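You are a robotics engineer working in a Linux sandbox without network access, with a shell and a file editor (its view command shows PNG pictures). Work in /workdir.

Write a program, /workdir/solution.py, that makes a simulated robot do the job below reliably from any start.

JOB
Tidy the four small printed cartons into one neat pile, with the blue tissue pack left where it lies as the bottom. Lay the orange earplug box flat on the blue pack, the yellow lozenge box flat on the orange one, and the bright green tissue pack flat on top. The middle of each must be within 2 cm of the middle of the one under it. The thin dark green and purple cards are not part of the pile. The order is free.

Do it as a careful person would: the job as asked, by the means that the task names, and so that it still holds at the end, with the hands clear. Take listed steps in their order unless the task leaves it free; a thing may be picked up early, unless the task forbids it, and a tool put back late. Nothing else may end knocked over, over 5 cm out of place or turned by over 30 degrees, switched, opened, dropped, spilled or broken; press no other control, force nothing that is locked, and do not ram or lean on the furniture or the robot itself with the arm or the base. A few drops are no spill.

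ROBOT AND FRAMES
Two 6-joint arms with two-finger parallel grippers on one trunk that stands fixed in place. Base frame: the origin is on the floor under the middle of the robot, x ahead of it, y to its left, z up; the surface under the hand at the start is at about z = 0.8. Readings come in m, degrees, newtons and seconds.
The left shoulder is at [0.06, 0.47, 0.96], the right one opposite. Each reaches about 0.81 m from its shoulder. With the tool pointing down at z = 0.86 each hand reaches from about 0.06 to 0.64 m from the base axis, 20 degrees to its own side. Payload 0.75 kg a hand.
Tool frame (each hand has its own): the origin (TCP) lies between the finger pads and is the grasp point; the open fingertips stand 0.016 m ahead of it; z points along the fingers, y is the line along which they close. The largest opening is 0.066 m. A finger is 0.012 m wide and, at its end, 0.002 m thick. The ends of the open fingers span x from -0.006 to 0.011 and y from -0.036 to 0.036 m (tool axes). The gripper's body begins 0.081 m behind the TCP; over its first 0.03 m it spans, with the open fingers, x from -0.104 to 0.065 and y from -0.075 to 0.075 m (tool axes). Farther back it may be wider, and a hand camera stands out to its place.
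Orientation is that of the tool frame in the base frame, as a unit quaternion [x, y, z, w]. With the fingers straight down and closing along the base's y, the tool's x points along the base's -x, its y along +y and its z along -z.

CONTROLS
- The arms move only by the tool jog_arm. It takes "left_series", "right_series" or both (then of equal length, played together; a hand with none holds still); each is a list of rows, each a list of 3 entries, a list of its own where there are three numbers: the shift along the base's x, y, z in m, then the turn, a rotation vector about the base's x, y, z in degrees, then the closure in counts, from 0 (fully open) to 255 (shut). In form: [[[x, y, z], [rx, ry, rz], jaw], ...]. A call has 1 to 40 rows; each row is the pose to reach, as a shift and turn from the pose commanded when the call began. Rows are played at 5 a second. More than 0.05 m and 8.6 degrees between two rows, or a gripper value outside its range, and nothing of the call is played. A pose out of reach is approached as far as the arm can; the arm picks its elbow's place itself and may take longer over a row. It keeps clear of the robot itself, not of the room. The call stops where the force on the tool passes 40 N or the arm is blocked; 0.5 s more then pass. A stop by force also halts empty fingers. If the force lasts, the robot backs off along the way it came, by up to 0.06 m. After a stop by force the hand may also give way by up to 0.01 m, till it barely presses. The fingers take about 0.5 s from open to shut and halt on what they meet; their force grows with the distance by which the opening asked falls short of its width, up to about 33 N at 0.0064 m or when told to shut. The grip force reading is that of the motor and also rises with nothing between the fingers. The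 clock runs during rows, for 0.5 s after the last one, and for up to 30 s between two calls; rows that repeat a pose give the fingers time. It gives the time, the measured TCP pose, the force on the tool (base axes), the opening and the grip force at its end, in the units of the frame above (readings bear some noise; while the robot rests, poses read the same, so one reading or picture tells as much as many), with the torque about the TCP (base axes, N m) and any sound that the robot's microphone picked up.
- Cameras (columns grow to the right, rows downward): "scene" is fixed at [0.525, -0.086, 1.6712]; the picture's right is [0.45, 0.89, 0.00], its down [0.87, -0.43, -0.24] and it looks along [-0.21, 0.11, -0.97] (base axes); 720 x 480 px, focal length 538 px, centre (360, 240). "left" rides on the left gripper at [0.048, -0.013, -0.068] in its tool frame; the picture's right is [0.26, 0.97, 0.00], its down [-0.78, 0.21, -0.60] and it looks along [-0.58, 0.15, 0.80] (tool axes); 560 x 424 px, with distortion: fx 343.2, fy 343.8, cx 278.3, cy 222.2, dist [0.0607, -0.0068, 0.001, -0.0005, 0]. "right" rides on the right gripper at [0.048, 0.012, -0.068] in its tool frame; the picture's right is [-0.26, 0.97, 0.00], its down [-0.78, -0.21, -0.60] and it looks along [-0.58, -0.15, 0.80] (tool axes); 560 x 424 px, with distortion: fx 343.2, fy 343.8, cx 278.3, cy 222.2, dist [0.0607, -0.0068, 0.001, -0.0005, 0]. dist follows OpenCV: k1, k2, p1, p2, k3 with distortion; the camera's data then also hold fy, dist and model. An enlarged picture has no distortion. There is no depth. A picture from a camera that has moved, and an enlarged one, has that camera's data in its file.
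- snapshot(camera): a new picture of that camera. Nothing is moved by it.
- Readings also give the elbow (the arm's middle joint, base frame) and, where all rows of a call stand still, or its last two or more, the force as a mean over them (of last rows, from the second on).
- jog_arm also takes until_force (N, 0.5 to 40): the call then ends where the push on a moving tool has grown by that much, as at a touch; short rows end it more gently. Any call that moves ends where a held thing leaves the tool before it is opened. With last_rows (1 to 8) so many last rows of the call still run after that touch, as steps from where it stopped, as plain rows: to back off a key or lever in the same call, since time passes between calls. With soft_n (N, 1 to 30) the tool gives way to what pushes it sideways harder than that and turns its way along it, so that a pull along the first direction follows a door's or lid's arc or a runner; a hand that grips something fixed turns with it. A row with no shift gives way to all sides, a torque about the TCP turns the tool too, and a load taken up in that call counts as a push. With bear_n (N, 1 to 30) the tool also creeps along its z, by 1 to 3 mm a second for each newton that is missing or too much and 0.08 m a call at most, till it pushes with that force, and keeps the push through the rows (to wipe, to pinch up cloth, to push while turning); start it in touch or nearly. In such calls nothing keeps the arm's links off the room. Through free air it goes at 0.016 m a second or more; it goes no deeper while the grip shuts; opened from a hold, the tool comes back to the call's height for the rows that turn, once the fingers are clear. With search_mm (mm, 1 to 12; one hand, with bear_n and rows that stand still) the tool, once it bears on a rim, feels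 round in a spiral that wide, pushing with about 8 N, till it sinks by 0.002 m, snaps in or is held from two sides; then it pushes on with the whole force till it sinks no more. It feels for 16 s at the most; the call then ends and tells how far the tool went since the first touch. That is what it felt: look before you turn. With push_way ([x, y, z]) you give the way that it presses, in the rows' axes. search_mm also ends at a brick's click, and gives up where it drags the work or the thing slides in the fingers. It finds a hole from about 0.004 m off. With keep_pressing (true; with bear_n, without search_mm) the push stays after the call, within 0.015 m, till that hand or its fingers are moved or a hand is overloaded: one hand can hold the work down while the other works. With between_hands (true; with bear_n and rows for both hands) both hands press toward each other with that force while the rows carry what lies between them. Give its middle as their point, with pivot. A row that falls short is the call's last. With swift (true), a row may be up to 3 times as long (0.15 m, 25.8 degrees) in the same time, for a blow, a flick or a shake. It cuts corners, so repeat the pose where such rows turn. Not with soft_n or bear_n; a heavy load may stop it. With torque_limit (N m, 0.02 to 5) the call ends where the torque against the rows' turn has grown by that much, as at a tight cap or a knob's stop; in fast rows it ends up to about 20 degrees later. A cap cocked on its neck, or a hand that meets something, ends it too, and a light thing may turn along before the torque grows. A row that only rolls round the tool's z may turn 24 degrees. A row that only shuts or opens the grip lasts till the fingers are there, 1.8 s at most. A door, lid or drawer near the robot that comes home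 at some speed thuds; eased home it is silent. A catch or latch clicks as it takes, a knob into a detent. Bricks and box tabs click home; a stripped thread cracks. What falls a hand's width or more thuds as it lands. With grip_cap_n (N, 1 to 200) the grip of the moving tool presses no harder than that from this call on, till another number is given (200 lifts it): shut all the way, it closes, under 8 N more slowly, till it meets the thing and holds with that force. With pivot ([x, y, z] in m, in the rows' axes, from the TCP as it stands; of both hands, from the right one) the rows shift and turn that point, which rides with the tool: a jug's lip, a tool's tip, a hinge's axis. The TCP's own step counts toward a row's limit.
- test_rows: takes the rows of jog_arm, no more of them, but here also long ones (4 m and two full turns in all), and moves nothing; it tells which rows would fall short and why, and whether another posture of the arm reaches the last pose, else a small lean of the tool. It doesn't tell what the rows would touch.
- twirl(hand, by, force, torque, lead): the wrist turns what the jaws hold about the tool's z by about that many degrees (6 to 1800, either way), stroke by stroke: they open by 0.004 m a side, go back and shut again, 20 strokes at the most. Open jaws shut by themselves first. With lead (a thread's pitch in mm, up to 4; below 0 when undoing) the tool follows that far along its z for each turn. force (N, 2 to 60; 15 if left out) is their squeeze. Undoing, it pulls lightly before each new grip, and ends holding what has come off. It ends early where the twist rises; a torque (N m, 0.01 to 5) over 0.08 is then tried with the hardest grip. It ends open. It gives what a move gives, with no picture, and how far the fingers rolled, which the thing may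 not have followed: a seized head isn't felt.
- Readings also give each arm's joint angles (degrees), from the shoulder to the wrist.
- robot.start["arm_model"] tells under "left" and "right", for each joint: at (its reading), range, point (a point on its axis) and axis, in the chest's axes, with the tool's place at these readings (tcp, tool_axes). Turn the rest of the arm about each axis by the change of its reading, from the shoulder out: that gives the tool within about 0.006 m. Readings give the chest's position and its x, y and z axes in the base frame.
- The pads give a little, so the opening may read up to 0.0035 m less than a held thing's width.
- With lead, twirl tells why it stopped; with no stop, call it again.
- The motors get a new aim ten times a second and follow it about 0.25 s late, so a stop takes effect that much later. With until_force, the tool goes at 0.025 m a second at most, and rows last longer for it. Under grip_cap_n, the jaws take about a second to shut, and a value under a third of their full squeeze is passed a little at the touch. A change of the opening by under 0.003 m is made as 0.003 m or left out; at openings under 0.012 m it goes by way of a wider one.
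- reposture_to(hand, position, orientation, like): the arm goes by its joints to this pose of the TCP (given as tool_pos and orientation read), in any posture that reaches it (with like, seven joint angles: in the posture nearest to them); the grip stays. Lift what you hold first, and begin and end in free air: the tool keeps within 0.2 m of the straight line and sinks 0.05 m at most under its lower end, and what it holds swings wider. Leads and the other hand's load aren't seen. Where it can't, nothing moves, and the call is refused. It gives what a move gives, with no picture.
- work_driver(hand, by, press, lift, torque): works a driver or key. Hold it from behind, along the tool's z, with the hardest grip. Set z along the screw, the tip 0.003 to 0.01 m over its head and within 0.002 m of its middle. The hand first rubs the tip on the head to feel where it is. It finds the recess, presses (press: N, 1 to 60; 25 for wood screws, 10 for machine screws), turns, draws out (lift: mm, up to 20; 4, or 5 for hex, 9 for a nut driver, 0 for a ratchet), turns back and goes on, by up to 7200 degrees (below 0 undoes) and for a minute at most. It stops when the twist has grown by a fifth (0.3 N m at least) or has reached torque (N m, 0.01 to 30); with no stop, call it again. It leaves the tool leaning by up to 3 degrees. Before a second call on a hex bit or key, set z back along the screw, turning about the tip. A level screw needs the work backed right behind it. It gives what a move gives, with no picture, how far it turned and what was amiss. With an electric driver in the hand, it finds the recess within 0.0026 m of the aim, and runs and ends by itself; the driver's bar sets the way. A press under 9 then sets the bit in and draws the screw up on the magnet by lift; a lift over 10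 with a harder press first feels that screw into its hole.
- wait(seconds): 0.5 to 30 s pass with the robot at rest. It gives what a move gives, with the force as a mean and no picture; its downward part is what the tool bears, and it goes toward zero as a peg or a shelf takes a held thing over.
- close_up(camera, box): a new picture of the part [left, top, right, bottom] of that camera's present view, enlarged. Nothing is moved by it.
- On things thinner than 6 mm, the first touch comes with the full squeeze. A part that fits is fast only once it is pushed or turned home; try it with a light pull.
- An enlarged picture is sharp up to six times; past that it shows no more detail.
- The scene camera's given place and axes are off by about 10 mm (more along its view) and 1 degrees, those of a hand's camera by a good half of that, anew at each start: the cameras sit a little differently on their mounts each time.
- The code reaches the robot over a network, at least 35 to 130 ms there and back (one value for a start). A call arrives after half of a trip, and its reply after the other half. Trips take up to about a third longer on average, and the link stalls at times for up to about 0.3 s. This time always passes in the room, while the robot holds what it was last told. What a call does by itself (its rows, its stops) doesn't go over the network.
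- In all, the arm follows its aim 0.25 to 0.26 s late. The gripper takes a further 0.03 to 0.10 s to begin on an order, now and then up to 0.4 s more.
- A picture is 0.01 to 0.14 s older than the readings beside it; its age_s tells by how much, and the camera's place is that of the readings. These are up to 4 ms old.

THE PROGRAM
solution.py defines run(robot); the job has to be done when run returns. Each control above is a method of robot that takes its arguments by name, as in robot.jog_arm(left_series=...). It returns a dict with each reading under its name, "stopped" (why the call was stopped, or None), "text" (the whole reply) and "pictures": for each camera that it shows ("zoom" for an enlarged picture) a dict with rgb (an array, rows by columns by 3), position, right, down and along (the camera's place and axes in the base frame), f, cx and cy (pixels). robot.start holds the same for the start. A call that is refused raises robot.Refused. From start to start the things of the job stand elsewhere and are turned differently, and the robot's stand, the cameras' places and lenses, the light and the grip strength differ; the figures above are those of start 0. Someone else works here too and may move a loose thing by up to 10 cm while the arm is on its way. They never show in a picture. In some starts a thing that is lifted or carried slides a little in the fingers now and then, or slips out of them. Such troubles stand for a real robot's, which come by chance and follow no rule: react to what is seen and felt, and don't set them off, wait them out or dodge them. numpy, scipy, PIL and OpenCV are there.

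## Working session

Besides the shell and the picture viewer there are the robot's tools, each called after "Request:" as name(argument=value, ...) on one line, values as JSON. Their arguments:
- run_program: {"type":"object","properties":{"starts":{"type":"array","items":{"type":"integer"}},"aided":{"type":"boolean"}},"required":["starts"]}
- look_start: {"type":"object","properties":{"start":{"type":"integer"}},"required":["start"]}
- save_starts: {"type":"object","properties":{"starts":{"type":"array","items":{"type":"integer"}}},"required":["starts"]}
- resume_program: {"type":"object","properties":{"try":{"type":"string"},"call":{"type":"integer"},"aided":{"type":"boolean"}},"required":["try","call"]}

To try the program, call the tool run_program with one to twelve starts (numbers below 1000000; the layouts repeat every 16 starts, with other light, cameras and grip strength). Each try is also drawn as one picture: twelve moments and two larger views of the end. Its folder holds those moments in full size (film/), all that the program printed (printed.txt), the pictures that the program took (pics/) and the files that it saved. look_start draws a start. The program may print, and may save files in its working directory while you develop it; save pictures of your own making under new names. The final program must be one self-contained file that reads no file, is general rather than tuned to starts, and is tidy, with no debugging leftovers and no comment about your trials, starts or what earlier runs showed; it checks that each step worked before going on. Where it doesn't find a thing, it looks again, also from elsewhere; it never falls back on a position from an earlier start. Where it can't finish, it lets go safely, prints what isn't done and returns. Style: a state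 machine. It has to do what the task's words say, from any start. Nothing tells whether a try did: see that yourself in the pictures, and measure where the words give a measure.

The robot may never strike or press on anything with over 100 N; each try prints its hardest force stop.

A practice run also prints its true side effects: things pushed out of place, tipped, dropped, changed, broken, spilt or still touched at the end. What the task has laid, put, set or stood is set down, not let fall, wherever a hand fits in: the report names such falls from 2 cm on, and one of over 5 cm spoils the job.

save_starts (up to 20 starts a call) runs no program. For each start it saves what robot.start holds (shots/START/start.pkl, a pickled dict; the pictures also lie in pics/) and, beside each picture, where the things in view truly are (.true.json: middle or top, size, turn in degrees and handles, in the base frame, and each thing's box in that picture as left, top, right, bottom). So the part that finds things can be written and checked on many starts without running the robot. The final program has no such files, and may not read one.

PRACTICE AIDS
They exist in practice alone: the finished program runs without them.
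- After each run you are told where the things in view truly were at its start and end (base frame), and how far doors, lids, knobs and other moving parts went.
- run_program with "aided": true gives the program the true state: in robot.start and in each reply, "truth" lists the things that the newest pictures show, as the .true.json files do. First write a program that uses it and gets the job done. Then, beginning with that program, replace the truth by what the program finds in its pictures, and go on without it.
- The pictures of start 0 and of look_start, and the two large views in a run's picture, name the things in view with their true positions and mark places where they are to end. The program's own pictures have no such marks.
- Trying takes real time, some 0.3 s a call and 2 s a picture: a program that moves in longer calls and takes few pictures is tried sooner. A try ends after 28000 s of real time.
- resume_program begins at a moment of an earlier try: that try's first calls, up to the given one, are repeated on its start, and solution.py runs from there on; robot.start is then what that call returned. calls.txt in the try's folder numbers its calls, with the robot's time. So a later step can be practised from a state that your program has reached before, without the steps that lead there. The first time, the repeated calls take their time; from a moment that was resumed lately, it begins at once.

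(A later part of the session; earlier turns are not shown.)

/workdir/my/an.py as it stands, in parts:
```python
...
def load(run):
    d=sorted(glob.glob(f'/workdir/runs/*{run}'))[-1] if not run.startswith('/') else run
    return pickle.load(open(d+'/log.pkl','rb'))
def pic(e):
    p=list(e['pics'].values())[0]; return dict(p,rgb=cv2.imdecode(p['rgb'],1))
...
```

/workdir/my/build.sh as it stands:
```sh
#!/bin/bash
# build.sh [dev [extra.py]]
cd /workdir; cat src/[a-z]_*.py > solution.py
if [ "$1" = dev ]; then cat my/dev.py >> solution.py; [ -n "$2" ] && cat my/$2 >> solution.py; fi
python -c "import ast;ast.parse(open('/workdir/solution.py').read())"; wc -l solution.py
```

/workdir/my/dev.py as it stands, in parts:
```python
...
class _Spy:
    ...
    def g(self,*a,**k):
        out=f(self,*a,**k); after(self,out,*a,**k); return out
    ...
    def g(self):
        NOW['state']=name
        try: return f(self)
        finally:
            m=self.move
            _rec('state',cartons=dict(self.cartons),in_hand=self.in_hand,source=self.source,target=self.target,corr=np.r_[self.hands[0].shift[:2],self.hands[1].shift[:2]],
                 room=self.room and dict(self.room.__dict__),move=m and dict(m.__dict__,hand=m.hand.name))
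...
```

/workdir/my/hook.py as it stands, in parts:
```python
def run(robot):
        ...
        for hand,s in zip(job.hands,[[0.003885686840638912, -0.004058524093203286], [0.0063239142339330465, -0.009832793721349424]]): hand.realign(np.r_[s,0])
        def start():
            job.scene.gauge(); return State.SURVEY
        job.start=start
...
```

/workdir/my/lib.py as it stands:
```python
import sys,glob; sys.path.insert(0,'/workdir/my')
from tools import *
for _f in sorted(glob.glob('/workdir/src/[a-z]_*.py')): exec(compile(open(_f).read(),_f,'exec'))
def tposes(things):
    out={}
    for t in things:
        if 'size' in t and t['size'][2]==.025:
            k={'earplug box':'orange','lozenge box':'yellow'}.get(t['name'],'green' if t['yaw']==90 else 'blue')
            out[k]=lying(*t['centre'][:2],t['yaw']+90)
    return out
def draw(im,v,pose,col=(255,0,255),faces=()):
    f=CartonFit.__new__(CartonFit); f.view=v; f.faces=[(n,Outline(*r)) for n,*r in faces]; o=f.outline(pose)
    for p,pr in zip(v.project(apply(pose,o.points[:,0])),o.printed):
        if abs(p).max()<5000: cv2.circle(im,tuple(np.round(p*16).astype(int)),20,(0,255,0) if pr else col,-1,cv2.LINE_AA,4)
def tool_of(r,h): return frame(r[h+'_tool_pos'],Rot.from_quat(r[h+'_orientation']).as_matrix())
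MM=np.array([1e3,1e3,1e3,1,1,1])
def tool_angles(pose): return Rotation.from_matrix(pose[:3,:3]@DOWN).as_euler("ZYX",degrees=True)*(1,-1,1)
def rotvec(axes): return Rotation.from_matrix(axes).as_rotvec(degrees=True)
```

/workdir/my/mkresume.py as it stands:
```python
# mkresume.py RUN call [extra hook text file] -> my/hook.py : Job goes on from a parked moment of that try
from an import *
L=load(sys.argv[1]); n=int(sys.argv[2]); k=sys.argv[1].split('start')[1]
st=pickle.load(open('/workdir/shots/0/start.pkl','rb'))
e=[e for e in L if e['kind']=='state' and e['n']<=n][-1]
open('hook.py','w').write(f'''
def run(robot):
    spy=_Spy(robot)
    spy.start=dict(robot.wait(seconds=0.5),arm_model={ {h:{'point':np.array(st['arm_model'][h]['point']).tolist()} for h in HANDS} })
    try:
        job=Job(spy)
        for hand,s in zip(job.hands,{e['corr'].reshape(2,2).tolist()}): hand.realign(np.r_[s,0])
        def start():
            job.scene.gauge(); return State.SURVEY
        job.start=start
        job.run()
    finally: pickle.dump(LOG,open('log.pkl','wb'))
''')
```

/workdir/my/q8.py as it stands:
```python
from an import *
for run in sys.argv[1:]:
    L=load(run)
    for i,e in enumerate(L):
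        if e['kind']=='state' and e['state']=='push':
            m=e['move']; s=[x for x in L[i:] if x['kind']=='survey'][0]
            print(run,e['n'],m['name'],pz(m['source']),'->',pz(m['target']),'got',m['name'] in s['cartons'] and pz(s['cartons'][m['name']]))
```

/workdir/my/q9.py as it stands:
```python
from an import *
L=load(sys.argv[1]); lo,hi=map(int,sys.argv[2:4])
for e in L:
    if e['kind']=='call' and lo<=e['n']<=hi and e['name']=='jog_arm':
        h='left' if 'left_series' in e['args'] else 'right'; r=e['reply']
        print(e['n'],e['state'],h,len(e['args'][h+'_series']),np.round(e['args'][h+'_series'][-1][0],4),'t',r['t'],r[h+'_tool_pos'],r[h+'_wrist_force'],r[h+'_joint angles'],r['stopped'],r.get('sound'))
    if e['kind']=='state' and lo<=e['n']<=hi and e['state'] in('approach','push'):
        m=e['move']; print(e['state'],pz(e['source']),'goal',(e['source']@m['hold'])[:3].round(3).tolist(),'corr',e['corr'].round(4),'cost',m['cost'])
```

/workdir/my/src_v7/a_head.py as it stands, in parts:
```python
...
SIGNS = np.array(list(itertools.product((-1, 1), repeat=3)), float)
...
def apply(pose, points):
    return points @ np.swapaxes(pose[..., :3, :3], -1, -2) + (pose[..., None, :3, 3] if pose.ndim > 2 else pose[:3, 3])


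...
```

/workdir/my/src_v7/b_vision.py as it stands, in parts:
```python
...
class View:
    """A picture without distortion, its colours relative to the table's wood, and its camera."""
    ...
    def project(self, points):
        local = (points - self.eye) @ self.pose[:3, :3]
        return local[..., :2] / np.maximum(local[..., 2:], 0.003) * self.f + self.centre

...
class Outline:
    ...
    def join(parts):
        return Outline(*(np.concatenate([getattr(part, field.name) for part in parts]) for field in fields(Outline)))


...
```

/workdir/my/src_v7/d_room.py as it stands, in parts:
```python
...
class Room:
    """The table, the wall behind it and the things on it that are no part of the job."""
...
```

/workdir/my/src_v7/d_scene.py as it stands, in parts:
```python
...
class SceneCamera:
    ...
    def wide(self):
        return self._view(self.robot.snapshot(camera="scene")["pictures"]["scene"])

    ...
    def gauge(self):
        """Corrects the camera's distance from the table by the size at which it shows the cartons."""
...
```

```bash
cd /workdir/my; cat > q10.py <<'E'
# where does the calculator outline change between surveys
from an import *
for run in sys.argv[1:]:
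    L=load(run); ref=None; out=[]
    for e in L:
        if e['kind']=='call' and e['name']=='snapshot' and 'scene' in e['pics'] and e['state']=='survey':
            v=View(pic(e)); g=cv2.cvtColor(pic(e)['rgb'],cv2.COLOR_RGB2GRAY).astype(np.float32)
            if ref is None:
                room=[x for x in L if x['kind']=='state' and x['room']][0]['room']
                if not room['low']: break
                pose,half=room['low'][0]; px=v.project(apply(pose,SIGNS*half*.8)); l,t=np.maximum(px.min(0),0).astype(int); r,b=px.max(0).astype(int)
                ref=g[t:b,l:r]; win=cv2.createHanningWindow(ref.shape[::-1],cv2.CV_32F)
            (dx,dy),_=cv2.phaseCorrelate(ref.copy(),g[t:b,l:r].copy(),win); out.append('%d:%.1f'%(e['n'],np.hypot(dx,dy)*1.6))
    print(run,' '.join(out))
E
python q10.py 026_start217 $(ls ../runs | grep -E '^02[4-6]') 2>&1 | cut -c1-260
```

```text
026_start217 12:0.8 22:0.8 32:0.8 82:0.8 117:0.8 162:0.8 180:0.8 229:4.2 270:4.3 294:4.2 319:4.3 342:4.2 365:4.3 388:4.3 414:4.3 437:4.2 461:4.2 486:4.2 512:4.2 539:4.2 564:4.3 590:4.2 613:4.2 636:4.3 661:4.3 683:4.3 726:4.3
024_start1008 12:0.8 22:0.8 34:0.8 52:0.8 94:0.8 137:0.8 183:0.8
024_start1009 12:0.0 24:0.0 36:0.0 79:0.0 107:0.0 150:0.0 198:0.0
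024_start1010 12:0.0 22:0.0 34:0.0 63:0.0 105:0.0 151:0.0 194:0.0
024_start1012 12:0.0 22:0.0 32:0.0 53:0.0 98:0.0 142:0.0 189:0.0
024_start1013 12:0.0 22:0.0 34:0.1 61:0.0 107:0.0 151:0.0 199:0.0
024_start1015 12:0.8 22:0.8 34:0.8 77:0.8 123:0.8 163:0.8
024_start1016 12:0.8 22:0.8 34:0.8 78:0.8 126:0.8 171:0.8
024_start1017 12:0.0 22:0.0 32:0.0 78:0.0 121:0.0 164:0.0
024_start1018 12:1.1 22:1.1 32:1.1 78:1.1 121:1.1 174:1.1 228:1.1 285:1.2 357:1.1 410:1.1 465:1.1 489:1.2 532:1.1 567:1.2
024_start1020 12:0.0 22:0.0 34:0.0 77:0.0 123:0.0 170:0.0 218:0.0
024_start1022 12:0.0 24:0.0 34:0.0 81:0.0 125:0.0 169:0.0
024_start1023 
025_start1018 12:1.1 22:1.1 32:1.1 70:1.1 85:1.1 126:1.1 161:1.1 201:1.2 224:1.1 248:1.1 271:1.2 293:1.1 318:1.1 360:1.1 398:1.1 440:1.1 496:1.2
025_start210 12:0.0 22:0.0 34:0.0 69:0.0 94:0.0 138:0.0 187:0.0 230:0.0 270:0.0 292:0.0 334:0.0 383:0.0 428:0.0 463:0.0 511:0.0
025_start217 12:0.8 22:0.8 32:0.8 83:0.8 119:0.8 166:0.8 208:0.8 241:0.8 277:0.8 304:0.8 327:0.8 370:0.8 405:0.8 448:0.8
025_start219 12:0.8 22:0.8 32:0.8 68:0.8 114:0.8 161:0.8 190:0.8 222:0.8 257:0.8 278:0.8 302:0.8 346:0.8
025_start223 13:0.0 23:0.0 35:0.0 66:0.0 84:0.0 121:0.0 167:0.0 211:0.0 262:0.0 309:0.0 351:0.0 388:0.0 430:0.0 464:0.0 499:0.0 546:0.0
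025_start224 13:0.0 23:0.0 35:0.0 70:0.0 115:0.0 158:0.0 191:0.0 230:0.0 278:0.0 328:0.0 371:0.0 405:0.0 448:0.0
026_start1018 12:1.1 22:1.1 32:1.1 70:1.1 116:1.2 162:1.1 196:1.1 236:1.1 260:1.1 302:1.1 338:1.1 378:1.1 424:1.1 467:1.1 509:1.2
026_start210 12:0.0 22:0.0 34:0.0 69:0.0 114:0.0 160:0.0 208:0.0 255:0.0 291:0.0 313:0.0 355:0.0 402:0.0 445:0.0 481:0.0 526:0.0
026_start211 12:1.1 22:1.1 34:1.1 52:1.1 87:1.1 143:1.1 186:1.1 227:1.1 272:1.1 315:1.1 354:1.1 396:1.1
026_start217 12:0.8 22:0.8 32:0.8 82:0.8 117:0.8 162:0.8 180:0.8 229:4.2 270:4.3 294:4.2 319:4.3 342:4.2 365:4.3 388:4.3 414:4.3 437:4.2 461:4.2 486:4.2 512:4.2 539:4.2 564:4.3 590:4.2 613:4.2 636:4.3 661:4.3 683:4.3 726:4.3
026_start219 12:0.8 22:0.8 32:0.8 49:0.8 84:0.8 130:0.8 167:0.8 218:0.8 260:0.8 288:0.8 331:0.8 374:0.8 403:0.8 445:0.8 476:0.8 493:0.8 517:0.8 536:0.8 579:0.8
026_start221 12:0.8 22:0.8 34:0.8 70:0.8 96:0.8 118:0.8 141:0.8 181:0.8 222:0.8 249:0.8 276:0.8 300:0.8 349:0.8 391:0.8 436:0.8
```

```bash
cd /workdir/my; python an.py 026_start217 176 233 survey,follow,state,look | cut -c1-220; cat ../runs/026_start217/printed.txt | head; cat q6.py
```

```text
176 recove  move l 6 err [-0.5 -0.3 -0.2 0.2 0.0 0.3] z 0.9333 F [  0.6   1.4 -10. ]
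177 recove  move l 1 err [-1.0 -0.4 0.1 0.0 0.0 0.0] z 0.9534 F [ 0.1  3.  -9.7]
179 park    move l 19 err [-0.1 0.2 -0.0 0.2 -0.0 -0.2] z 0.9500 F [ -2.3 -13.3   2.9]
184 survey  o(0.377 0.212 0.813 h5 t0.0) b(0.484 0.050 0.813 h119 t0.0) y(0.485 0.198 0.813 h-180 t0.0) g(0.295 -0.003 0.813 h0 t0.0)
184 plan    corr [ 0.004 -0.004  0.006 -0.01 ] ('orange', 'blue', 'left', 'p15', 'c2.4')
186 sight_  move l 19 err [6.0 0.0 1.7 -0.1 0.1 -0.2] z 0.8857 F [-20.4  17.9  -2.2]
187 sight_  move l 1 err [-2.1 1.0 -1.9 0.5 0.3 -0.2] z 0.8821 F [ 22.1 -19.8  -1. ]
188 sight_  look l ms 0.87 (0.477 0.060 0.882 h119 t14.4)
189 sight_  move l 1 err [-0.1 -0.5 3.0 -0.6 -0.3 0.1] z 0.8740 F [ 4.7 -4.   6.3]
190 sight_  look l ms 0.87 (0.480 0.058 0.874 h119 t15.9)
192 approa  move l 12 err [-0.5 -0.3 2.2 0.4 0.1 0.1] z 0.8882 F [ 13.1 -12.8  -2.6]
193 approa  look l ms 0.87 (0.367 0.206 0.888 h-177 t15.9)
194 approa  move l 2 err [-0.4 1.5 4.4 -0.3 -0.3 -0.1] z 0.8721 F [ 1.1 -3.7  7.1]
195 approa  move l 1 err [0.5 0.4 -1.8 0.0 0.2 0.1] z 0.8659 F [-9.2 10.7  2.3]
196 approa  look l ms 0.87 (0.369 0.208 0.866 h-177 t16.6)
197 approa  move l 2 err [0.8 -2.1 0.4 -0.4 -0.2 0.1] z 0.8485 F [ 1.6 -3.7  5.8]
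198 approa  move l 1 err [-1.0 1.2 -0.4 0.5 0.3 0.3] z 0.8477 F [ 2.3 -1.1 -0.1]
199 approa  look l ms 0.87 (0.373 0.210 0.848 h-177 t16.6)
200 grasp   move l 4 err [-1.0 -3.7 1.5 -0.8 -0.5 -0.3] z 0.8256 F [-0.4 -4.4 11.2]
201 grasp   move l 1 err [-1.1 -3.3 0.9 0.0 -0.2 -0.5] z 0.8250 F [-10.5   3.3   5.6]
202 grasp   move l 1 err [-0.8 -2.8 0.8 -0.0 -0.0 -0.4] z 0.8249 F [  1.3 -13.1   9.4]
204 grasp   look l ms 0.87 (0.382 0.215 0.823 h-178 t16.7)
205 grasp   move l 4 err [0.9 1.7 -3.3 0.8 0.6 0.5] z 0.8500 F [-2.3  1.4 -9.9]
206 grasp   look l ms 0.87 (0.383 0.217 0.850 h-177 t16.5)
208 carry   move l 16 err [0.6 -0.6 -1.0 0.4 0.1 -0.0] z 0.8758 F [-16.4  15.3  -1.4]
209 carry   look l ms 0.87 (0.485 0.047 0.876 h118 t15.5)
211 set_do  move l 3 err [2.0 -0.9 3.2 -0.5 -0.5 0.2] z 0.8630 F [ 1.  -2.1  5.3]
212 set_do  move l 1 err [-2.1 2.7 -5.1 0.4 0.5 -0.1] z 0.8547 F [ 6.7 -4.9  5.3]
213 set_do  move l 1 err [0.2 -1.3 2.6 0.0 0.1 -0.0] z 0.8624 F [-17.5  17.4  -1.8]
214 set_do  look l ms 0.87 (0.485 0.046 0.862 h118 t14.8)
215 set_do  move l 1 err [1.6 -1.8 0.0 -0.4 -0.5 -0.1] z 0.8604 F [0.1 0.4 3.6]
216 set_do  move l 1 err [-1.8 1.6 -4.6 0.6 0.7 0.0] z 0.8538 F [-12.7  12.9   0.9]
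217 set_do  move l 1 err [0.0 0.0 1.9 0.0 0.0 0.0] z 0.8537 F [-4.6  5.   3.9]
218 set_do  move l 1 err [-0.4 0.4 -1.3 0.2 0.1 0.0] z 0.8504 F [-8.5  9.1  3.1]
219 set_do  move l 1 err [0.7 -0.7 1.8 -0.2 -0.1 -0.0] z 0.8502 F [ 0.5 -0.4  4.2]
220 set_do  move l 1 err [0.5 0.1 1.1 -0.1 -0.1 0.0] z 0.8493 F [-1.5  0.8  4.7]
221 set_do  move l 1 err [0.5 -0.4 1.6 -0.1 -0.1 0.0] z 0.8489 F [ 2.9 -3.1  3.7]
222 set_do  move l 1 err [0.2 -0.7 1.7 -0.2 -0.1 0.1] z 0.8486 F [ 5.8 -3.9  9.4]
225 releas  move l 6 err [-0.8 0.6 -1.7 0.3 0.2 -0.0] z 0.8950 F [ 13.2 -14.4  -3.8]
226 releas  move l 1 err [2.1 2.1 0.6 -0.0 -0.2 0.3] z 0.9156 F [ 0.6 -1.3 -7.3]
228 park    move l 19 err [1.3 -0.6 -1.7 -0.2 0.0 0.0] z 0.9483 F [ -1.4 -14.3   0. ]
232 survey  y(0.485 0.198 0.813 h0 t0.0) g(0.295 -0.003 0.813 h0 t0.0)
sabotage orange [-0.059 -0.   ]
SET_DOWN: the orange carton isn't between the fingers
APPROACH: the orange carton isn't seen where it lay
blind orange
sabotage yellow [-0.   -0.03]
SET_DOWN: the yellow carton isn't between the fingers
RELEASE: the left arm was stopped: stopped in row 2 (left hand): the force on the tool passed its limit at 40 N (the readings are from after the stop); the commanded pose is now the measured one
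blind yellow
There is no good way to go on.
Not done: the green carton isn't on the pile.
from an import *
L=load(sys.argv[1]); lo,hi=int(sys.argv[2]),int(sys.argv[3])
st=[e for e in L if e['kind']=='state' and e['n']<=lo][-1]
m=st['move']; print(m['name'],m['hand'],'hold',tool_angles(m['hold']).round(0),m['hold'][:3,3].round(4),'pick',rotvec(m['picking'][:3,:3]).round(0),m['cost'])
for n,p in st['cartons'].items(): print(n,pz(p))
src=[e for e in L if e['kind']=='near' and lo-3<=e['n']<=lo][-1]['pose']
print('seen',pz(src))
for label,tool in [('plan',m['source']@m['picking']@m['hold'])]+[(e['n'],m['source']@np.linalg.inv(src)@e['pose']) for e in L if e['kind']=='follow' and lo<=e['n']<=hi]:
    pts=apply(tool,BALLS[:,:3])
    for n,p in st['cartons'].items():
        if n==m['name']: continue
        g=gaps(pts,[(p,HALF)])-BALLS[:,3]; k=np.argsort(g)[:2]
        print(label,n,(g[k]*1e3).round(1),BALLS[k].round(3).tolist())
```

```bash
cd /workdir/my; python - <<'E'
s=open('mkresume.py').read()
s=s.replace("        def start():","        job.cartons={{k:np.array(v) for k,v in { {k:v.tolist() for k,v in e['cartons'].items()} }.items()}}\n        def start():")
s=s.replace("job.scene.gauge(); return","job.scene.gauge(); job.room=Room(job.scene.wide(),list(job.cartons.values())); return")
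open('mkresume.py','w').write(s)
E
python mkresume.py 026_start217 269 && ./build.sh dev hook.py; cut -c1-200 hook.py
```

```text
1672 solution.py

def run(robot):
    spy=_Spy(robot)
    spy.start=dict(robot.wait(seconds=0.5),arm_model={'left': {'point': [[0.06, 0.47, -0.048], [0.06, 0.47, 0.0], [0.06, 0.47, 0.0], [0.1475, 0.359, 0.2713], [0.2713, 0.202, 0.2739], [0.3332, 0.1235, 
    try:
        job=Job(spy)
        for hand,s in zip(job.hands,[[0.003885686840638912, -0.004058524093203286], [0.0063239142339330465, -0.009832793721349424]]): hand.realign(np.r_[s,0])
        job.cartons={k:np.array(v) for k,v in {'yellow': [[0.9999995965439309, -0.0008981200052715185, -1.7100642075044983e-05, 0.4847024880461286], [0.0008981207120703804, 0.9999995958338138, 4.13689
        def start():
            job.scene.gauge(); job.room=Room(job.scene.wide(),list(job.cartons.values())); return State.SURVEY
        job.start=start
        job.run()
    finally: pickle.dump(LOG,open('log.pkl','wb'))
```

Request:
resume_program(try="026_start217", call=269, aided=true)

```text
start 217: the program ran to its end; ended at 1082 s after 372 calls; force stops 3, the hardest at 40 N; side effects: none; picture: runs/028_start217/film.png
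truly, at the start (base frame, m): earplug box middle [0.429, -0.111, 0.812], turned 90.0 degrees; tissue pack middle [0.481, 0.059, 0.812], turned 30.0 degrees; lozenge box middle [0.48, 0.205, 0.812], turned 90.0 degrees; tissue pack middle [0.292, 0.007, 0.812], turned 90.0 degrees; calculator minus key middle [0.323, 0.279, 0.824], slid to -0.0 (shut 0.0, open 0.002); calculator plus key middle [0.291, 0.279, 0.824], slid to -0.0 (shut 0.0, open 0.002); calculator times key middle [0.355, 0.279, 0.824], slid to -0.0 (shut 0.0, open 0.002); calculator divide key middle [0.387, 0.279, 0.824], slid to -0.0 (shut 0.0, open 0.002); calculator three key middle [0.323, 0.313, 0.824], slid to -0.0 (shut 0.0, open 0.002); calculator equals key middle [0.291, 0.313, 0.824], slid to -0.0 (shut 0.0, open 0.002); calculator six key middle [0.355, 0.313, 0.824], slid to -0.0 (shut 0.0, open 0.002); calculator nine key middle [0.387, 0.313, 0.824], slid to -0.0 (shut 0.0, open 0.002); calculator two key middle [0.323, 0.347, 0.824], slid to -0.0 (shut 0.0, open 0.002); calculator middle [0.37, 0.33, 0.811], turned -90.0 degrees; calculator zero key middle [0.291, 0.347, 0.824], slid to -0.0 (shut 0.0, open 0.002); calculator five key middle [0.355, 0.347, 0.824], slid to -0.0 (shut 0.0, open 0.002)
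truly, at the end (base frame, m): earplug box middle [0.484, 0.05, 0.837], turned 26.0 degrees; tissue pack middle [0.481, 0.054, 0.812], turned 26.0 degrees; lozenge box middle [0.481, 0.053, 0.862], turned 28.0 degrees; tissue pack middle [0.483, 0.053, 0.887], turned 28.0 degrees; calculator plus key middle [0.29, 0.282, 0.824], slid to -0.0 (shut 0.0, open 0.002); calculator equals key middle [0.291, 0.316, 0.824], slid to -0.0 (shut 0.0, open 0.002); calculator zero key middle [0.291, 0.35, 0.824], slid to -0.0 (shut 0.0, open 0.002); calculator minus key middle [0.322, 0.282, 0.824], slid to -0.0 (shut 0.0, open 0.002); calculator three key middle [0.323, 0.316, 0.824], slid to -0.0 (shut 0.0, open 0.002); calculator two key middle [0.323, 0.35, 0.824], slid to -0.0 (shut 0.0, open 0.002); calculator times key middle [0.354, 0.282, 0.824], slid to -0.0 (shut 0.0, open 0.002); calculator six key middle [0.355, 0.316, 0.824], slid to -0.0 (shut 0.0, open 0.002); calculator middle [0.37, 0.333, 0.811], turned -90.0 degrees; calculator divide key middle [0.386, 0.282, 0.824], slid to -0.0 (shut 0.0, open 0.002); calculator nine key middle [0.387, 0.316, 0.824], slid to -0.0 (shut 0.0, open 0.002)
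truly, parts that move: calculator minus key slides from 0 (shut) to 2 (open) mm: -0 at the start, -0 to -0 on the way, -0 at the end; calculator plus key slides from 0 (shut) to 2 (open) mm: -0 at the start, -0 to -0 on the way, -0 at the end; calculator times key slides from 0 (shut) to 2 (open) mm: -0 at the start, -0 to -0 on the way, -0 at the end; calculator divide key slides from 0 (shut) to 2 (open) mm: -0 at the start, -0 to -0 on the way, -0 at the end; calculator three key slides from 0 (shut) to 2 (open) mm: -0 at the start, -0 to -0 on the way, -0 at the end; calculator equals key slides from 0 (shut) to 2 (open) mm: -0 at the start, -0 to -0 on the way, -0 at the end; calculator six key slides from 0 (shut) to 2 (open) mm: -0 at the start, -0 to -0 on the way, -0 at the end; calculator nine key slides from 0 (shut) to 2 (open) mm: -0 at the start, -0 to -0 on the way, -0 at the end
APPROACH: the yellow carton isn't seen where it lay
APPROACH: the yellow carton isn't seen where it lay
APPROACH: the yellow carton isn't seen where it lay
APPROACH: the yellow carton isn't seen where it lay
APPROACH: the yellow carton isn't seen where it lay
APPROACH: the yellow carton isn't seen where it lay
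APPROACH: the yellow carton isn't seen where it lay
APPROACH: the yellow carton isn't seen where it lay
APPROACH: the yellow carton isn't seen where it lay
APPROACH: the yellow carton isn't seen where it lay
The pile is complete; its cartons lie 2, 2, 2 mm off each other's middles.
```

```bash
cd /workdir/my; python an.py 028_start217 0 400 survey,state | cut -c1-200; python q8.py 028_start217; grep -n "stopped" ../runs/028_start217/calls.txt | head
```

```text
 11 survey  o(0.482 0.047 0.838 h119 t0.0) b(0.484 0.050 0.813 h119 t0.0) y(0.528 0.062 0.826 h116 t90.0) g(0.295 -0.003 0.808 h0 t0.0)
 11 plan    corr [ 0.004 -0.004  0.006 -0.01 ] ('yellow', None, 'left', 'p35', 'c0.4')
 34 survey  y(0.529 0.061 0.826 h116 t90.0) o(0.482 0.047 0.838 h119 t0.0) b(0.484 0.050 0.813 h119 t0.0) g(0.295 -0.003 0.808 h0 t0.0)
 34 plan    corr [ 0.004 -0.004  0.006 -0.01 ] ('yellow', None, 'left', 'p35', 'c0.9')
 58 survey  y(0.530 0.060 0.826 h116 t90.0) o(0.482 0.047 0.838 h119 t0.0) b(0.484 0.050 0.813 h119 t0.0) g(0.295 -0.003 0.808 h0 t0.0)
 58 plan    corr [ 0.004 -0.004  0.006 -0.01 ] ('yellow', None, 'left', 'p0', 'c1.2')
 81 survey  y(0.530 0.059 0.826 h116 t90.0) o(0.482 0.047 0.838 h119 t0.0) b(0.484 0.050 0.813 h119 t0.0) g(0.295 -0.003 0.808 h0 t0.0)
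 81 plan    corr [ 0.004 -0.004  0.006 -0.01 ] ('yellow', None, 'left', 'p-40', 'c1.3')
104 survey  y(0.539 0.062 0.810 h119 t0.0) o(0.482 0.047 0.838 h119 t0.0) b(0.482 0.045 0.813 h119 t0.0) g(0.295 -0.003 0.808 h0 t0.0)
104 plan    corr [ 0.004 -0.004  0.006 -0.01 ] ('yellow', None, 'left', 'p35', 'c2.2')
119 survey  y(0.539 0.062 0.810 h119 t0.0) o(0.482 0.047 0.838 h119 t0.0) b(0.482 0.045 0.813 h119 t0.0) g(0.295 -0.003 0.808 h0 t0.0)
119 plan    corr [ 0.004 -0.004  0.006 -0.01 ] ('yellow', None, 'left', 'p35', 'c2.7')
135 survey  y(0.539 0.062 0.810 h119 t0.0) o(0.482 0.047 0.838 h119 t0.0) b(0.482 0.045 0.813 h119 t0.0) g(0.295 -0.003 0.808 h0 t0.0)
135 plan    corr [ 0.004 -0.004  0.006 -0.01 ] ('yellow', None, 'left', 'p35', 'c3.2')
150 survey  y(0.539 0.062 0.810 h119 t0.0) o(0.482 0.047 0.838 h119 t0.0) b(0.482 0.045 0.813 h119 t0.0) g(0.295 -0.003 0.808 h0 t0.0)
150 plan    corr [ 0.004 -0.004  0.006 -0.01 ] ('yellow', None, 'left', 'p35', 'c3.7')
165 survey  y(0.539 0.062 0.810 h119 t0.0) o(0.482 0.047 0.838 h119 t0.0) b(0.482 0.045 0.813 h119 t0.0) g(0.295 -0.003 0.808 h0 t0.0)
165 plan    corr [ 0.004 -0.004  0.006 -0.01 ] ('yellow', None, 'left', 'p35', 'c4.2')
180 survey  y(0.539 0.062 0.810 h119 t0.0) o(0.482 0.047 0.838 h119 t0.0) b(0.482 0.045 0.813 h119 t0.0) g(0.295 -0.003 0.808 h0 t0.0)
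180 plan    corr [ 0.004 -0.004  0.006 -0.01 ] ('yellow', None, 'left', 'p35', 'c4.7')
195 survey  y(0.539 0.062 0.810 h119 t0.0) o(0.482 0.047 0.838 h119 t0.0) b(0.482 0.045 0.813 h119 t0.0) g(0.295 -0.003 0.808 h0 t0.0)
195 plan    corr [ 0.004 -0.004  0.006 -0.01 ] ('yellow', None, 'left', 'p35', 'c5.2')
210 survey  y(0.539 0.062 0.810 h119 t0.0) o(0.482 0.047 0.838 h119 t0.0) b(0.482 0.045 0.813 h119 t0.0) g(0.295 -0.003 0.808 h0 t0.0)
210 plan    corr [ 0.004 -0.004  0.006 -0.01 ] ('yellow', None, 'left', 'p35', 'c5.7')
226 survey  y(0.539 0.062 0.810 h119 t0.0) o(0.482 0.047 0.838 h119 t0.0) b(0.482 0.045 0.813 h119 t0.0) g(0.295 -0.003 0.808 h0 t0.0)
226 plan    corr [ 0.004 -0.004  0.006 -0.01 ] ('yellow', None, 'left', 'p35', 'c6.2')
241 survey  y(0.539 0.062 0.810 h119 t0.0) o(0.482 0.047 0.838 h119 t0.0) b(0.482 0.045 0.813 h119 t0.0) g(0.295 -0.003 0.808 h0 t0.0)
241 plan    corr [ 0.004 -0.004  0.006 -0.01 ] ('yellow', None, 'left', 'p35', 'c6.7')
257 survey  y(0.539 0.062 0.810 h119 t0.0) o(0.482 0.047 0.838 h119 t0.0) b(0.482 0.045 0.813 h119 t0.0) g(0.295 -0.003 0.808 h0 t0.0)
257 plan    corr [ 0.004 -0.004  0.006 -0.01 ] ('yellow', None, 'left', 'p-10', 'c7.0')
283 survey  y(0.507 0.120 0.809 h119 t0.0) o(0.482 0.047 0.838 h119 t0.0) b(0.482 0.045 0.813 h119 t0.0) g(0.295 -0.003 0.808 h0 t0.0)
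283 plan    corr [ 0.004 -0.004  0.006 -0.01 ] ('yellow', 'orange', 'left', 'p25', 'c0.7')
325 survey  y(0.482 0.045 0.863 h119 t0.0) o(0.482 0.047 0.838 h119 t0.0) b(0.482 0.045 0.813 h119 t0.0) g(0.295 -0.003 0.808 h0 t0.0)
325 plan    corr [ 0.004 -0.004  0.006 -0.01 ] ('green', 'yellow', 'left', 'p20', 'c0.6')
371 survey  g(0.484 0.045 0.888 h119 t0.0) y(0.482 0.045 0.863 h119 t0.0) o(0.482 0.047 0.838 h119 t0.0) b(0.482 0.045 0.813 h119 t0.0)
371 plan    corr [ 0.004 -0.004  0.006 -0.01 ] None
028_start217 23 yellow (0.528 0.062 0.826 h116 t90.0) -> (0.562 0.079 0.813 h116 t0.0) got (0.529 0.061 0.826 h116 t90.0)
028_start217 46 yellow (0.529 0.061 0.826 h116 t90.0) -> (0.564 0.078 0.813 h116 t0.0) got (0.530 0.060 0.826 h116 t90.0)
028_start217 70 yellow (0.530 0.060 0.826 h116 t90.0) -> (0.564 0.077 0.813 h116 t0.0) got (0.530 0.059 0.826 h116 t90.0)
028_start217 93 yellow (0.530 0.059 0.826 h116 t90.0) -> (0.564 0.076 0.813 h116 t0.0) got (0.539 0.062 0.810 h119 t0.0)
028_start217 273 yellow (0.539 0.062 0.810 h119 t0.0) -> (0.505 0.124 0.810 h119 t0.0) got (0.507 0.120 0.809 h119 t0.0)
```

View /workdir/runs/028_start217/film.png

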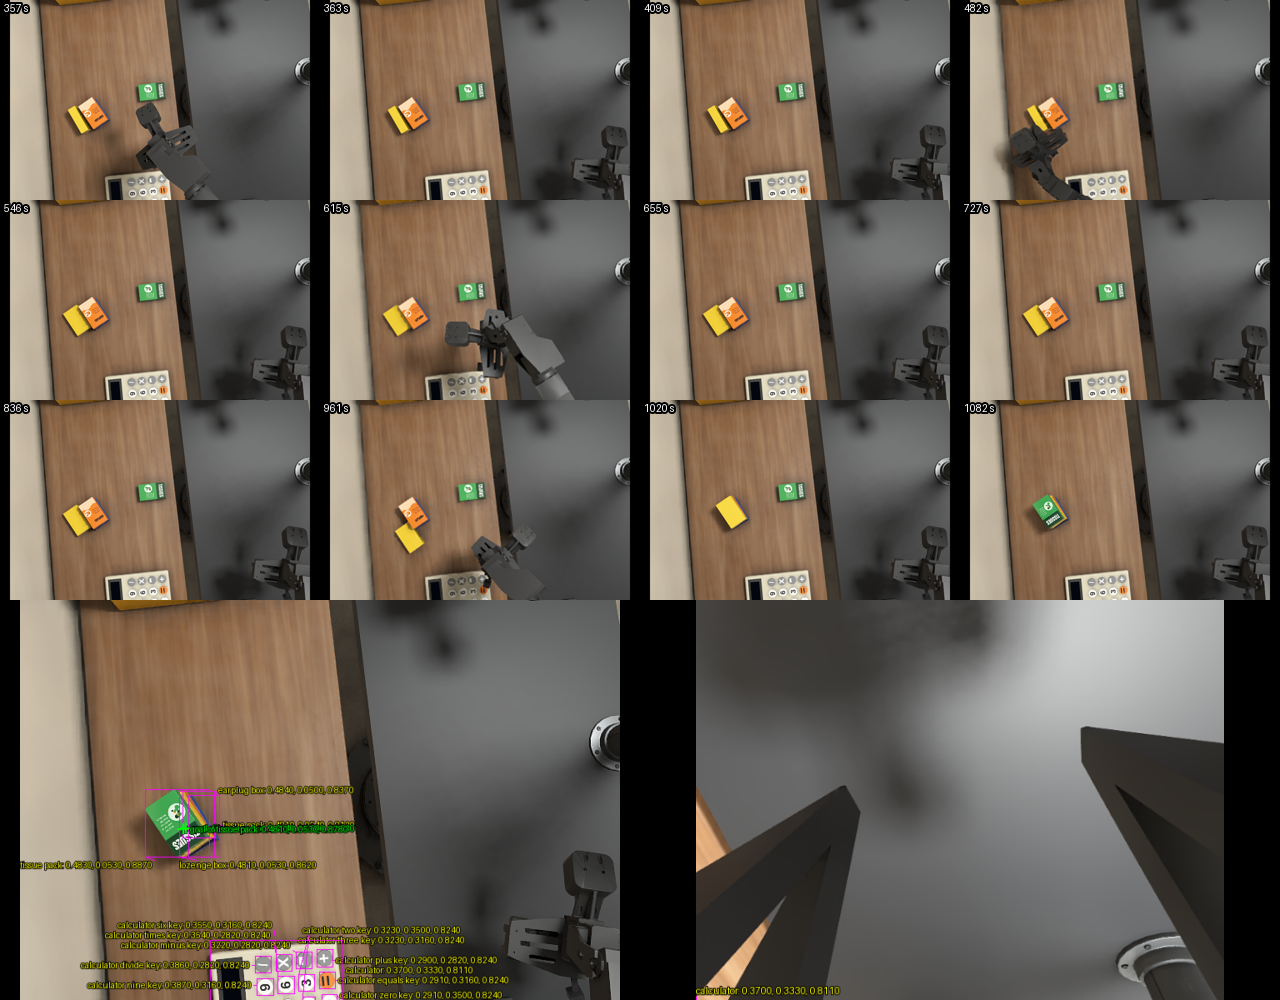

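```bash
cd /workdir/my; python q9.py 028_start217 18 24 | cut -c1-230; python q9.py 028_start217 42 47 | cut -c1-230; python q9.py 028_start217 66 71 | cut -c1-230;  python q9.py 028_start217 89 94 | cut -c1-230; python - <<'E'
from an import *
L=load('028_start217')
for e in L:
    if e['kind']=='call' and e['reply'].get('stopped'): print(e['n'],e['state'],e['reply']['left_joint angles'],e['reply']['left_tool_pos'])
E
python an.py 028_start217 104 136 near,look | cut -c1-200
```

```text
18 approach left 3 [ 0.0138 -0.0069 -0.0098] t 385.0 [0.5194, 0.0754, 0.8976] [-14.0, 13.8, 1.3] [45.5, 34.6, 0.0, 77.9, -25.2, 36.6, 41.2] None None
approach (0.531 0.062 0.825 h114 t88.6) goal [[-0.748, 0.354, 0.562, 0.535], [0.284, 0.935, -0.211, 0.066], [-0.6, 0.002, -0.8, 0.878]] corr [ 0.0039 -0.0041  0.0063 -0.0098] cost 0.38769715403525495
20 push left 3 [0. 0. 0.] t 390.4 [0.5221, 0.0747, 0.899] [-5.9, 3.6, 3.0] [45.3, 34.7, 0.0, 77.6, -25.5, 36.3, 41.6] None None
21 push left 4 [ 0.0092 -0.0049 -0.0205] t 391.8 [0.5287, 0.0717, 0.8788] [-14.5, 13.9, 2.5] [45.0, 37.7, 0.0, 76.1, -25.5, 35.0, 41.2] None None
22 push left 16 [0.0365 0.0164 0.001 ] t 395.6 [0.5646, 0.088, 0.8535] [-17.4, 13.8, 2.8] [40.9, 42.9, 0.0, 71.8, -22.5, 32.7, 35.2] None None
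23 push left 5 [ 0.0003 -0.0002  0.0536] t 397.2 [0.5655, 0.0886, 0.8782] [-2.8, 1.1, -9.3] [40.7, 41.0, 0.0, 69.9, -19.6, 36.5, 31.8] None None
push (0.531 0.062 0.825 h114 t88.6) goal [[-0.748, 0.354, 0.562, 0.535], [0.284, 0.935, -0.211, 0.066], [-0.6, 0.002, -0.8, 0.878]] corr [ 0.0039 -0.0041  0.0063 -0.0098] cost 0.38769715403525495
24 release left 3 [0. 0. 0.] t 398.8 [0.5666, 0.0888, 0.881] [4.6, -2.9, -7.0] [40.6, 40.8, 0.0, 69.9, -20.1, 36.5, 32.4] None None
42 push left 3 [0. 0. 0.] t 434.3 [0.5232, 0.0726, 0.9008] [-0.4, -0.3, 3.5] [45.3, 34.9, 0.0, 76.9, -24.7, 36.5, 40.9] None None
43 push left 5 [ 0.0091 -0.0047 -0.0224] t 435.9 [0.5276, 0.0675, 0.8783] [-15.3, 14.0, 2.5] [45.2, 38.2, 0.0, 75.1, -24.5, 35.6, 40.3] None None
44 push left 2 [ 0.0044  0.0005 -0.    ] t 436.8 [0.5331, 0.0679, 0.8793] [-11.3, 11.4, 3.3] [44.8, 38.7, 0.0, 74.3, -24.4, 35.3, 39.9] None None
45 push left 16 [0.0365 0.0164 0.0008] t 440.6 [0.5682, 0.0841, 0.8536] [-17.0, 14.0, 2.9] [40.8, 43.8, 0.0, 69.9, -21.7, 33.4, 34.9] None None
46 push left 5 [ 0.0003 -0.0002  0.0539] t 442.2 [0.5683, 0.0845, 0.8796] [-3.2, 2.2, -9.4] [40.8, 41.8, 0.0, 68.2, -19.5, 37.2, 32.1] None None
push (0.532 0.060 0.825 h114 t88.9) goal [[-0.751, 0.354, 0.557, 0.536], [0.284, 0.935, -0.212, 0.064], [-0.596, -0.0, -0.803, 0.878]] corr [ 0.0039 -0.0041  0.0063 -0.0098] cost 0.8865801760059708
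47 release left 3 [0. 0. 0.] t 444.0 [0.5688, 0.0851, 0.881] [-2.8, 2.6, -9.9] [40.8, 41.7, 0.0, 68.1, -19.5, 37.5, 32.2] None None
66 push left 3 [0. 0. 0.] t 481.6 [0.524, 0.092, 0.8879] [-11.6, 7.9, 2.9] [31.0, 32.9, 0.0, 90.3, 66.9, 27.6, -87.8] None None
67 push left 5 [ 0.0071 -0.0178 -0.0151] t 483.2 [0.5294, 0.0772, 0.8709] [-13.7, 10.3, 5.0] [32.0, 36.9, 0.0, 86.7, 67.3, 27.2, -87.4] None None
68 push left 2 [ 0.0016 -0.0026  0.0013] t 484.2 [0.5316, 0.0729, 0.8727] [-15.1, 10.6, 4.5] [32.3, 37.3, 0.0, 85.7, 67.0, 27.1, -86.3] None None
69 push left 16 [ 0.0362  0.017  -0.    ] t 488.0 [0.566, 0.088, 0.8491] [-19.0, 9.0, 4.9] [28.8, 43.5, 0.0, 79.0, 66.4, 29.9, -87.8] None None
70 push left 5 [ 0.0003 -0.0014  0.0538] t 489.6 [0.5648, 0.0888, 0.8768] [-0.5, -0.9, -8.4] [28.8, 40.4, 0.0, 78.8, 61.1, 31.5, -81.9] None None
push (0.531 0.062 0.820 h115 t90.0) goal [[-0.271, 0.905, 0.328, 0.535], [0.575, 0.425, -0.699, 0.07], [-0.772, -0.001, -0.636, 0.872]] corr [ 0.0039 -0.0041  0.0063 -0.0098] cost 1.1541738000653687
71 release left 3 [0. 0. 0.] t 491.2 [0.5645, 0.0884, 0.8779] [-2.4, 0.3, -7.8] [28.8, 40.4, 0.0, 78.6, 60.8, 31.8, -81.5] None None
89 push left 3 [0. 0. 0.] t 526.9 [0.5228, 0.069, 0.8994] [5.0, -5.6, 4.9] [44.1, 41.6, 0.0, 60.6, -11.9, 56.1, -151.8] None None
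90 push left 5 [ 0.0067 -0.0014 -0.0255] t 528.5 [0.5267, 0.0711, 0.873] [-17.7, 15.6, 0.5] [43.6, 44.3, 0.0, 60.4, -11.7, 54.9, -151.5] None None
91 push left 2 [ 0.0022 -0.0025  0.0006] t 529.5 [0.5302, 0.0679, 0.8731] [-20.6, 20.3, -0.4] [43.6, 45.2, 0.0, 58.8, -11.6, 55.2, -151.6] None None
92 push left 16 [ 0.0363  0.0169 -0.0007] t 533.3 [0.565, 0.0838, 0.8459] [-23.6, 18.3, 0.2] [39.9, 51.0, 0.0, 53.1, -10.0, 54.4, -155.9] None None
93 push left 5 [ 0.001  -0.0008  0.0556] t 534.9 [0.5659, 0.0844, 0.8711] [-4.1, 1.8, -8.3] [39.7, 50.0, 0.0, 49.9, -8.9, 59.0, -157.2] None None
push (0.534 0.060 0.826 h115 t89.0) goal [[0.862, -0.343, 0.373, 0.533], [-0.318, -0.939, -0.129, 0.064], [0.394, -0.007, -0.919, 0.874]] corr [ 0.0039 -0.0041  0.0063 -0.0098] cost 1.2639357792097257
94 release left 3 [0. 0. 0.] t 536.5 [0.5664, 0.0842, 0.8737] [-4.2, 2.0, -8.0] [39.7, 49.9, 0.0, 49.6, -8.9, 59.3, -157.4] None None
126 recover [56.4, 53.1, 0.0, 30.3, -34.9, 89.4, 82.0] [0.4839, 0.0384, 0.9647]
217 recover [56.5, 53.0, 0.0, 31.0, -34.9, 89.3, 82.7] [0.4829, 0.038, 0.9618]
248 recover [56.7, 53.4, 0.0, 30.5, -35.0, 90.8, 82.3] [0.4798, 0.0406, 0.9602]
108 approa  look l ms 0.90 (0.514 0.050 0.902 h-151 t34.9)
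108 approa  near d [5.7 0.8 2.2 1.7 -4.6 0.2] sup 0.75 seen 0.64 prn 0.01 fill -0.06 cov 1.00
108 approa  near d [6.5 1.4 2.5 -0.2 -2.1 -0.6] sup 0.77 seen 0.66 prn -0.04 fill -0.06 cov 1.00
108 approa  near d [-10.7 0.1 2.3 0.1 -2.4 -0.4] sup 0.77 seen 0.66 prn -0.03 fill -0.06 cov 1.00
123 approa  look l ms 0.90 (0.512 0.048 0.904 h-151 t34.6)
123 approa  near d [6.2 1.2 2.3 0.0 -2.2 -0.5] sup 0.74 seen 0.68 prn -0.02 fill -0.11 cov 1.00
123 approa  near d [5.3 0.4 1.5 3.7 -7.0 0.9] sup 0.72 seen 0.64 prn -0.02 fill -0.11 cov 1.00
123 approa  near d [-1.5 5.2 1.0 -9.1 11.0 -3.8] sup 0.60 seen 0.86 prn 0.10 fill -0.03 cov 1.00
```

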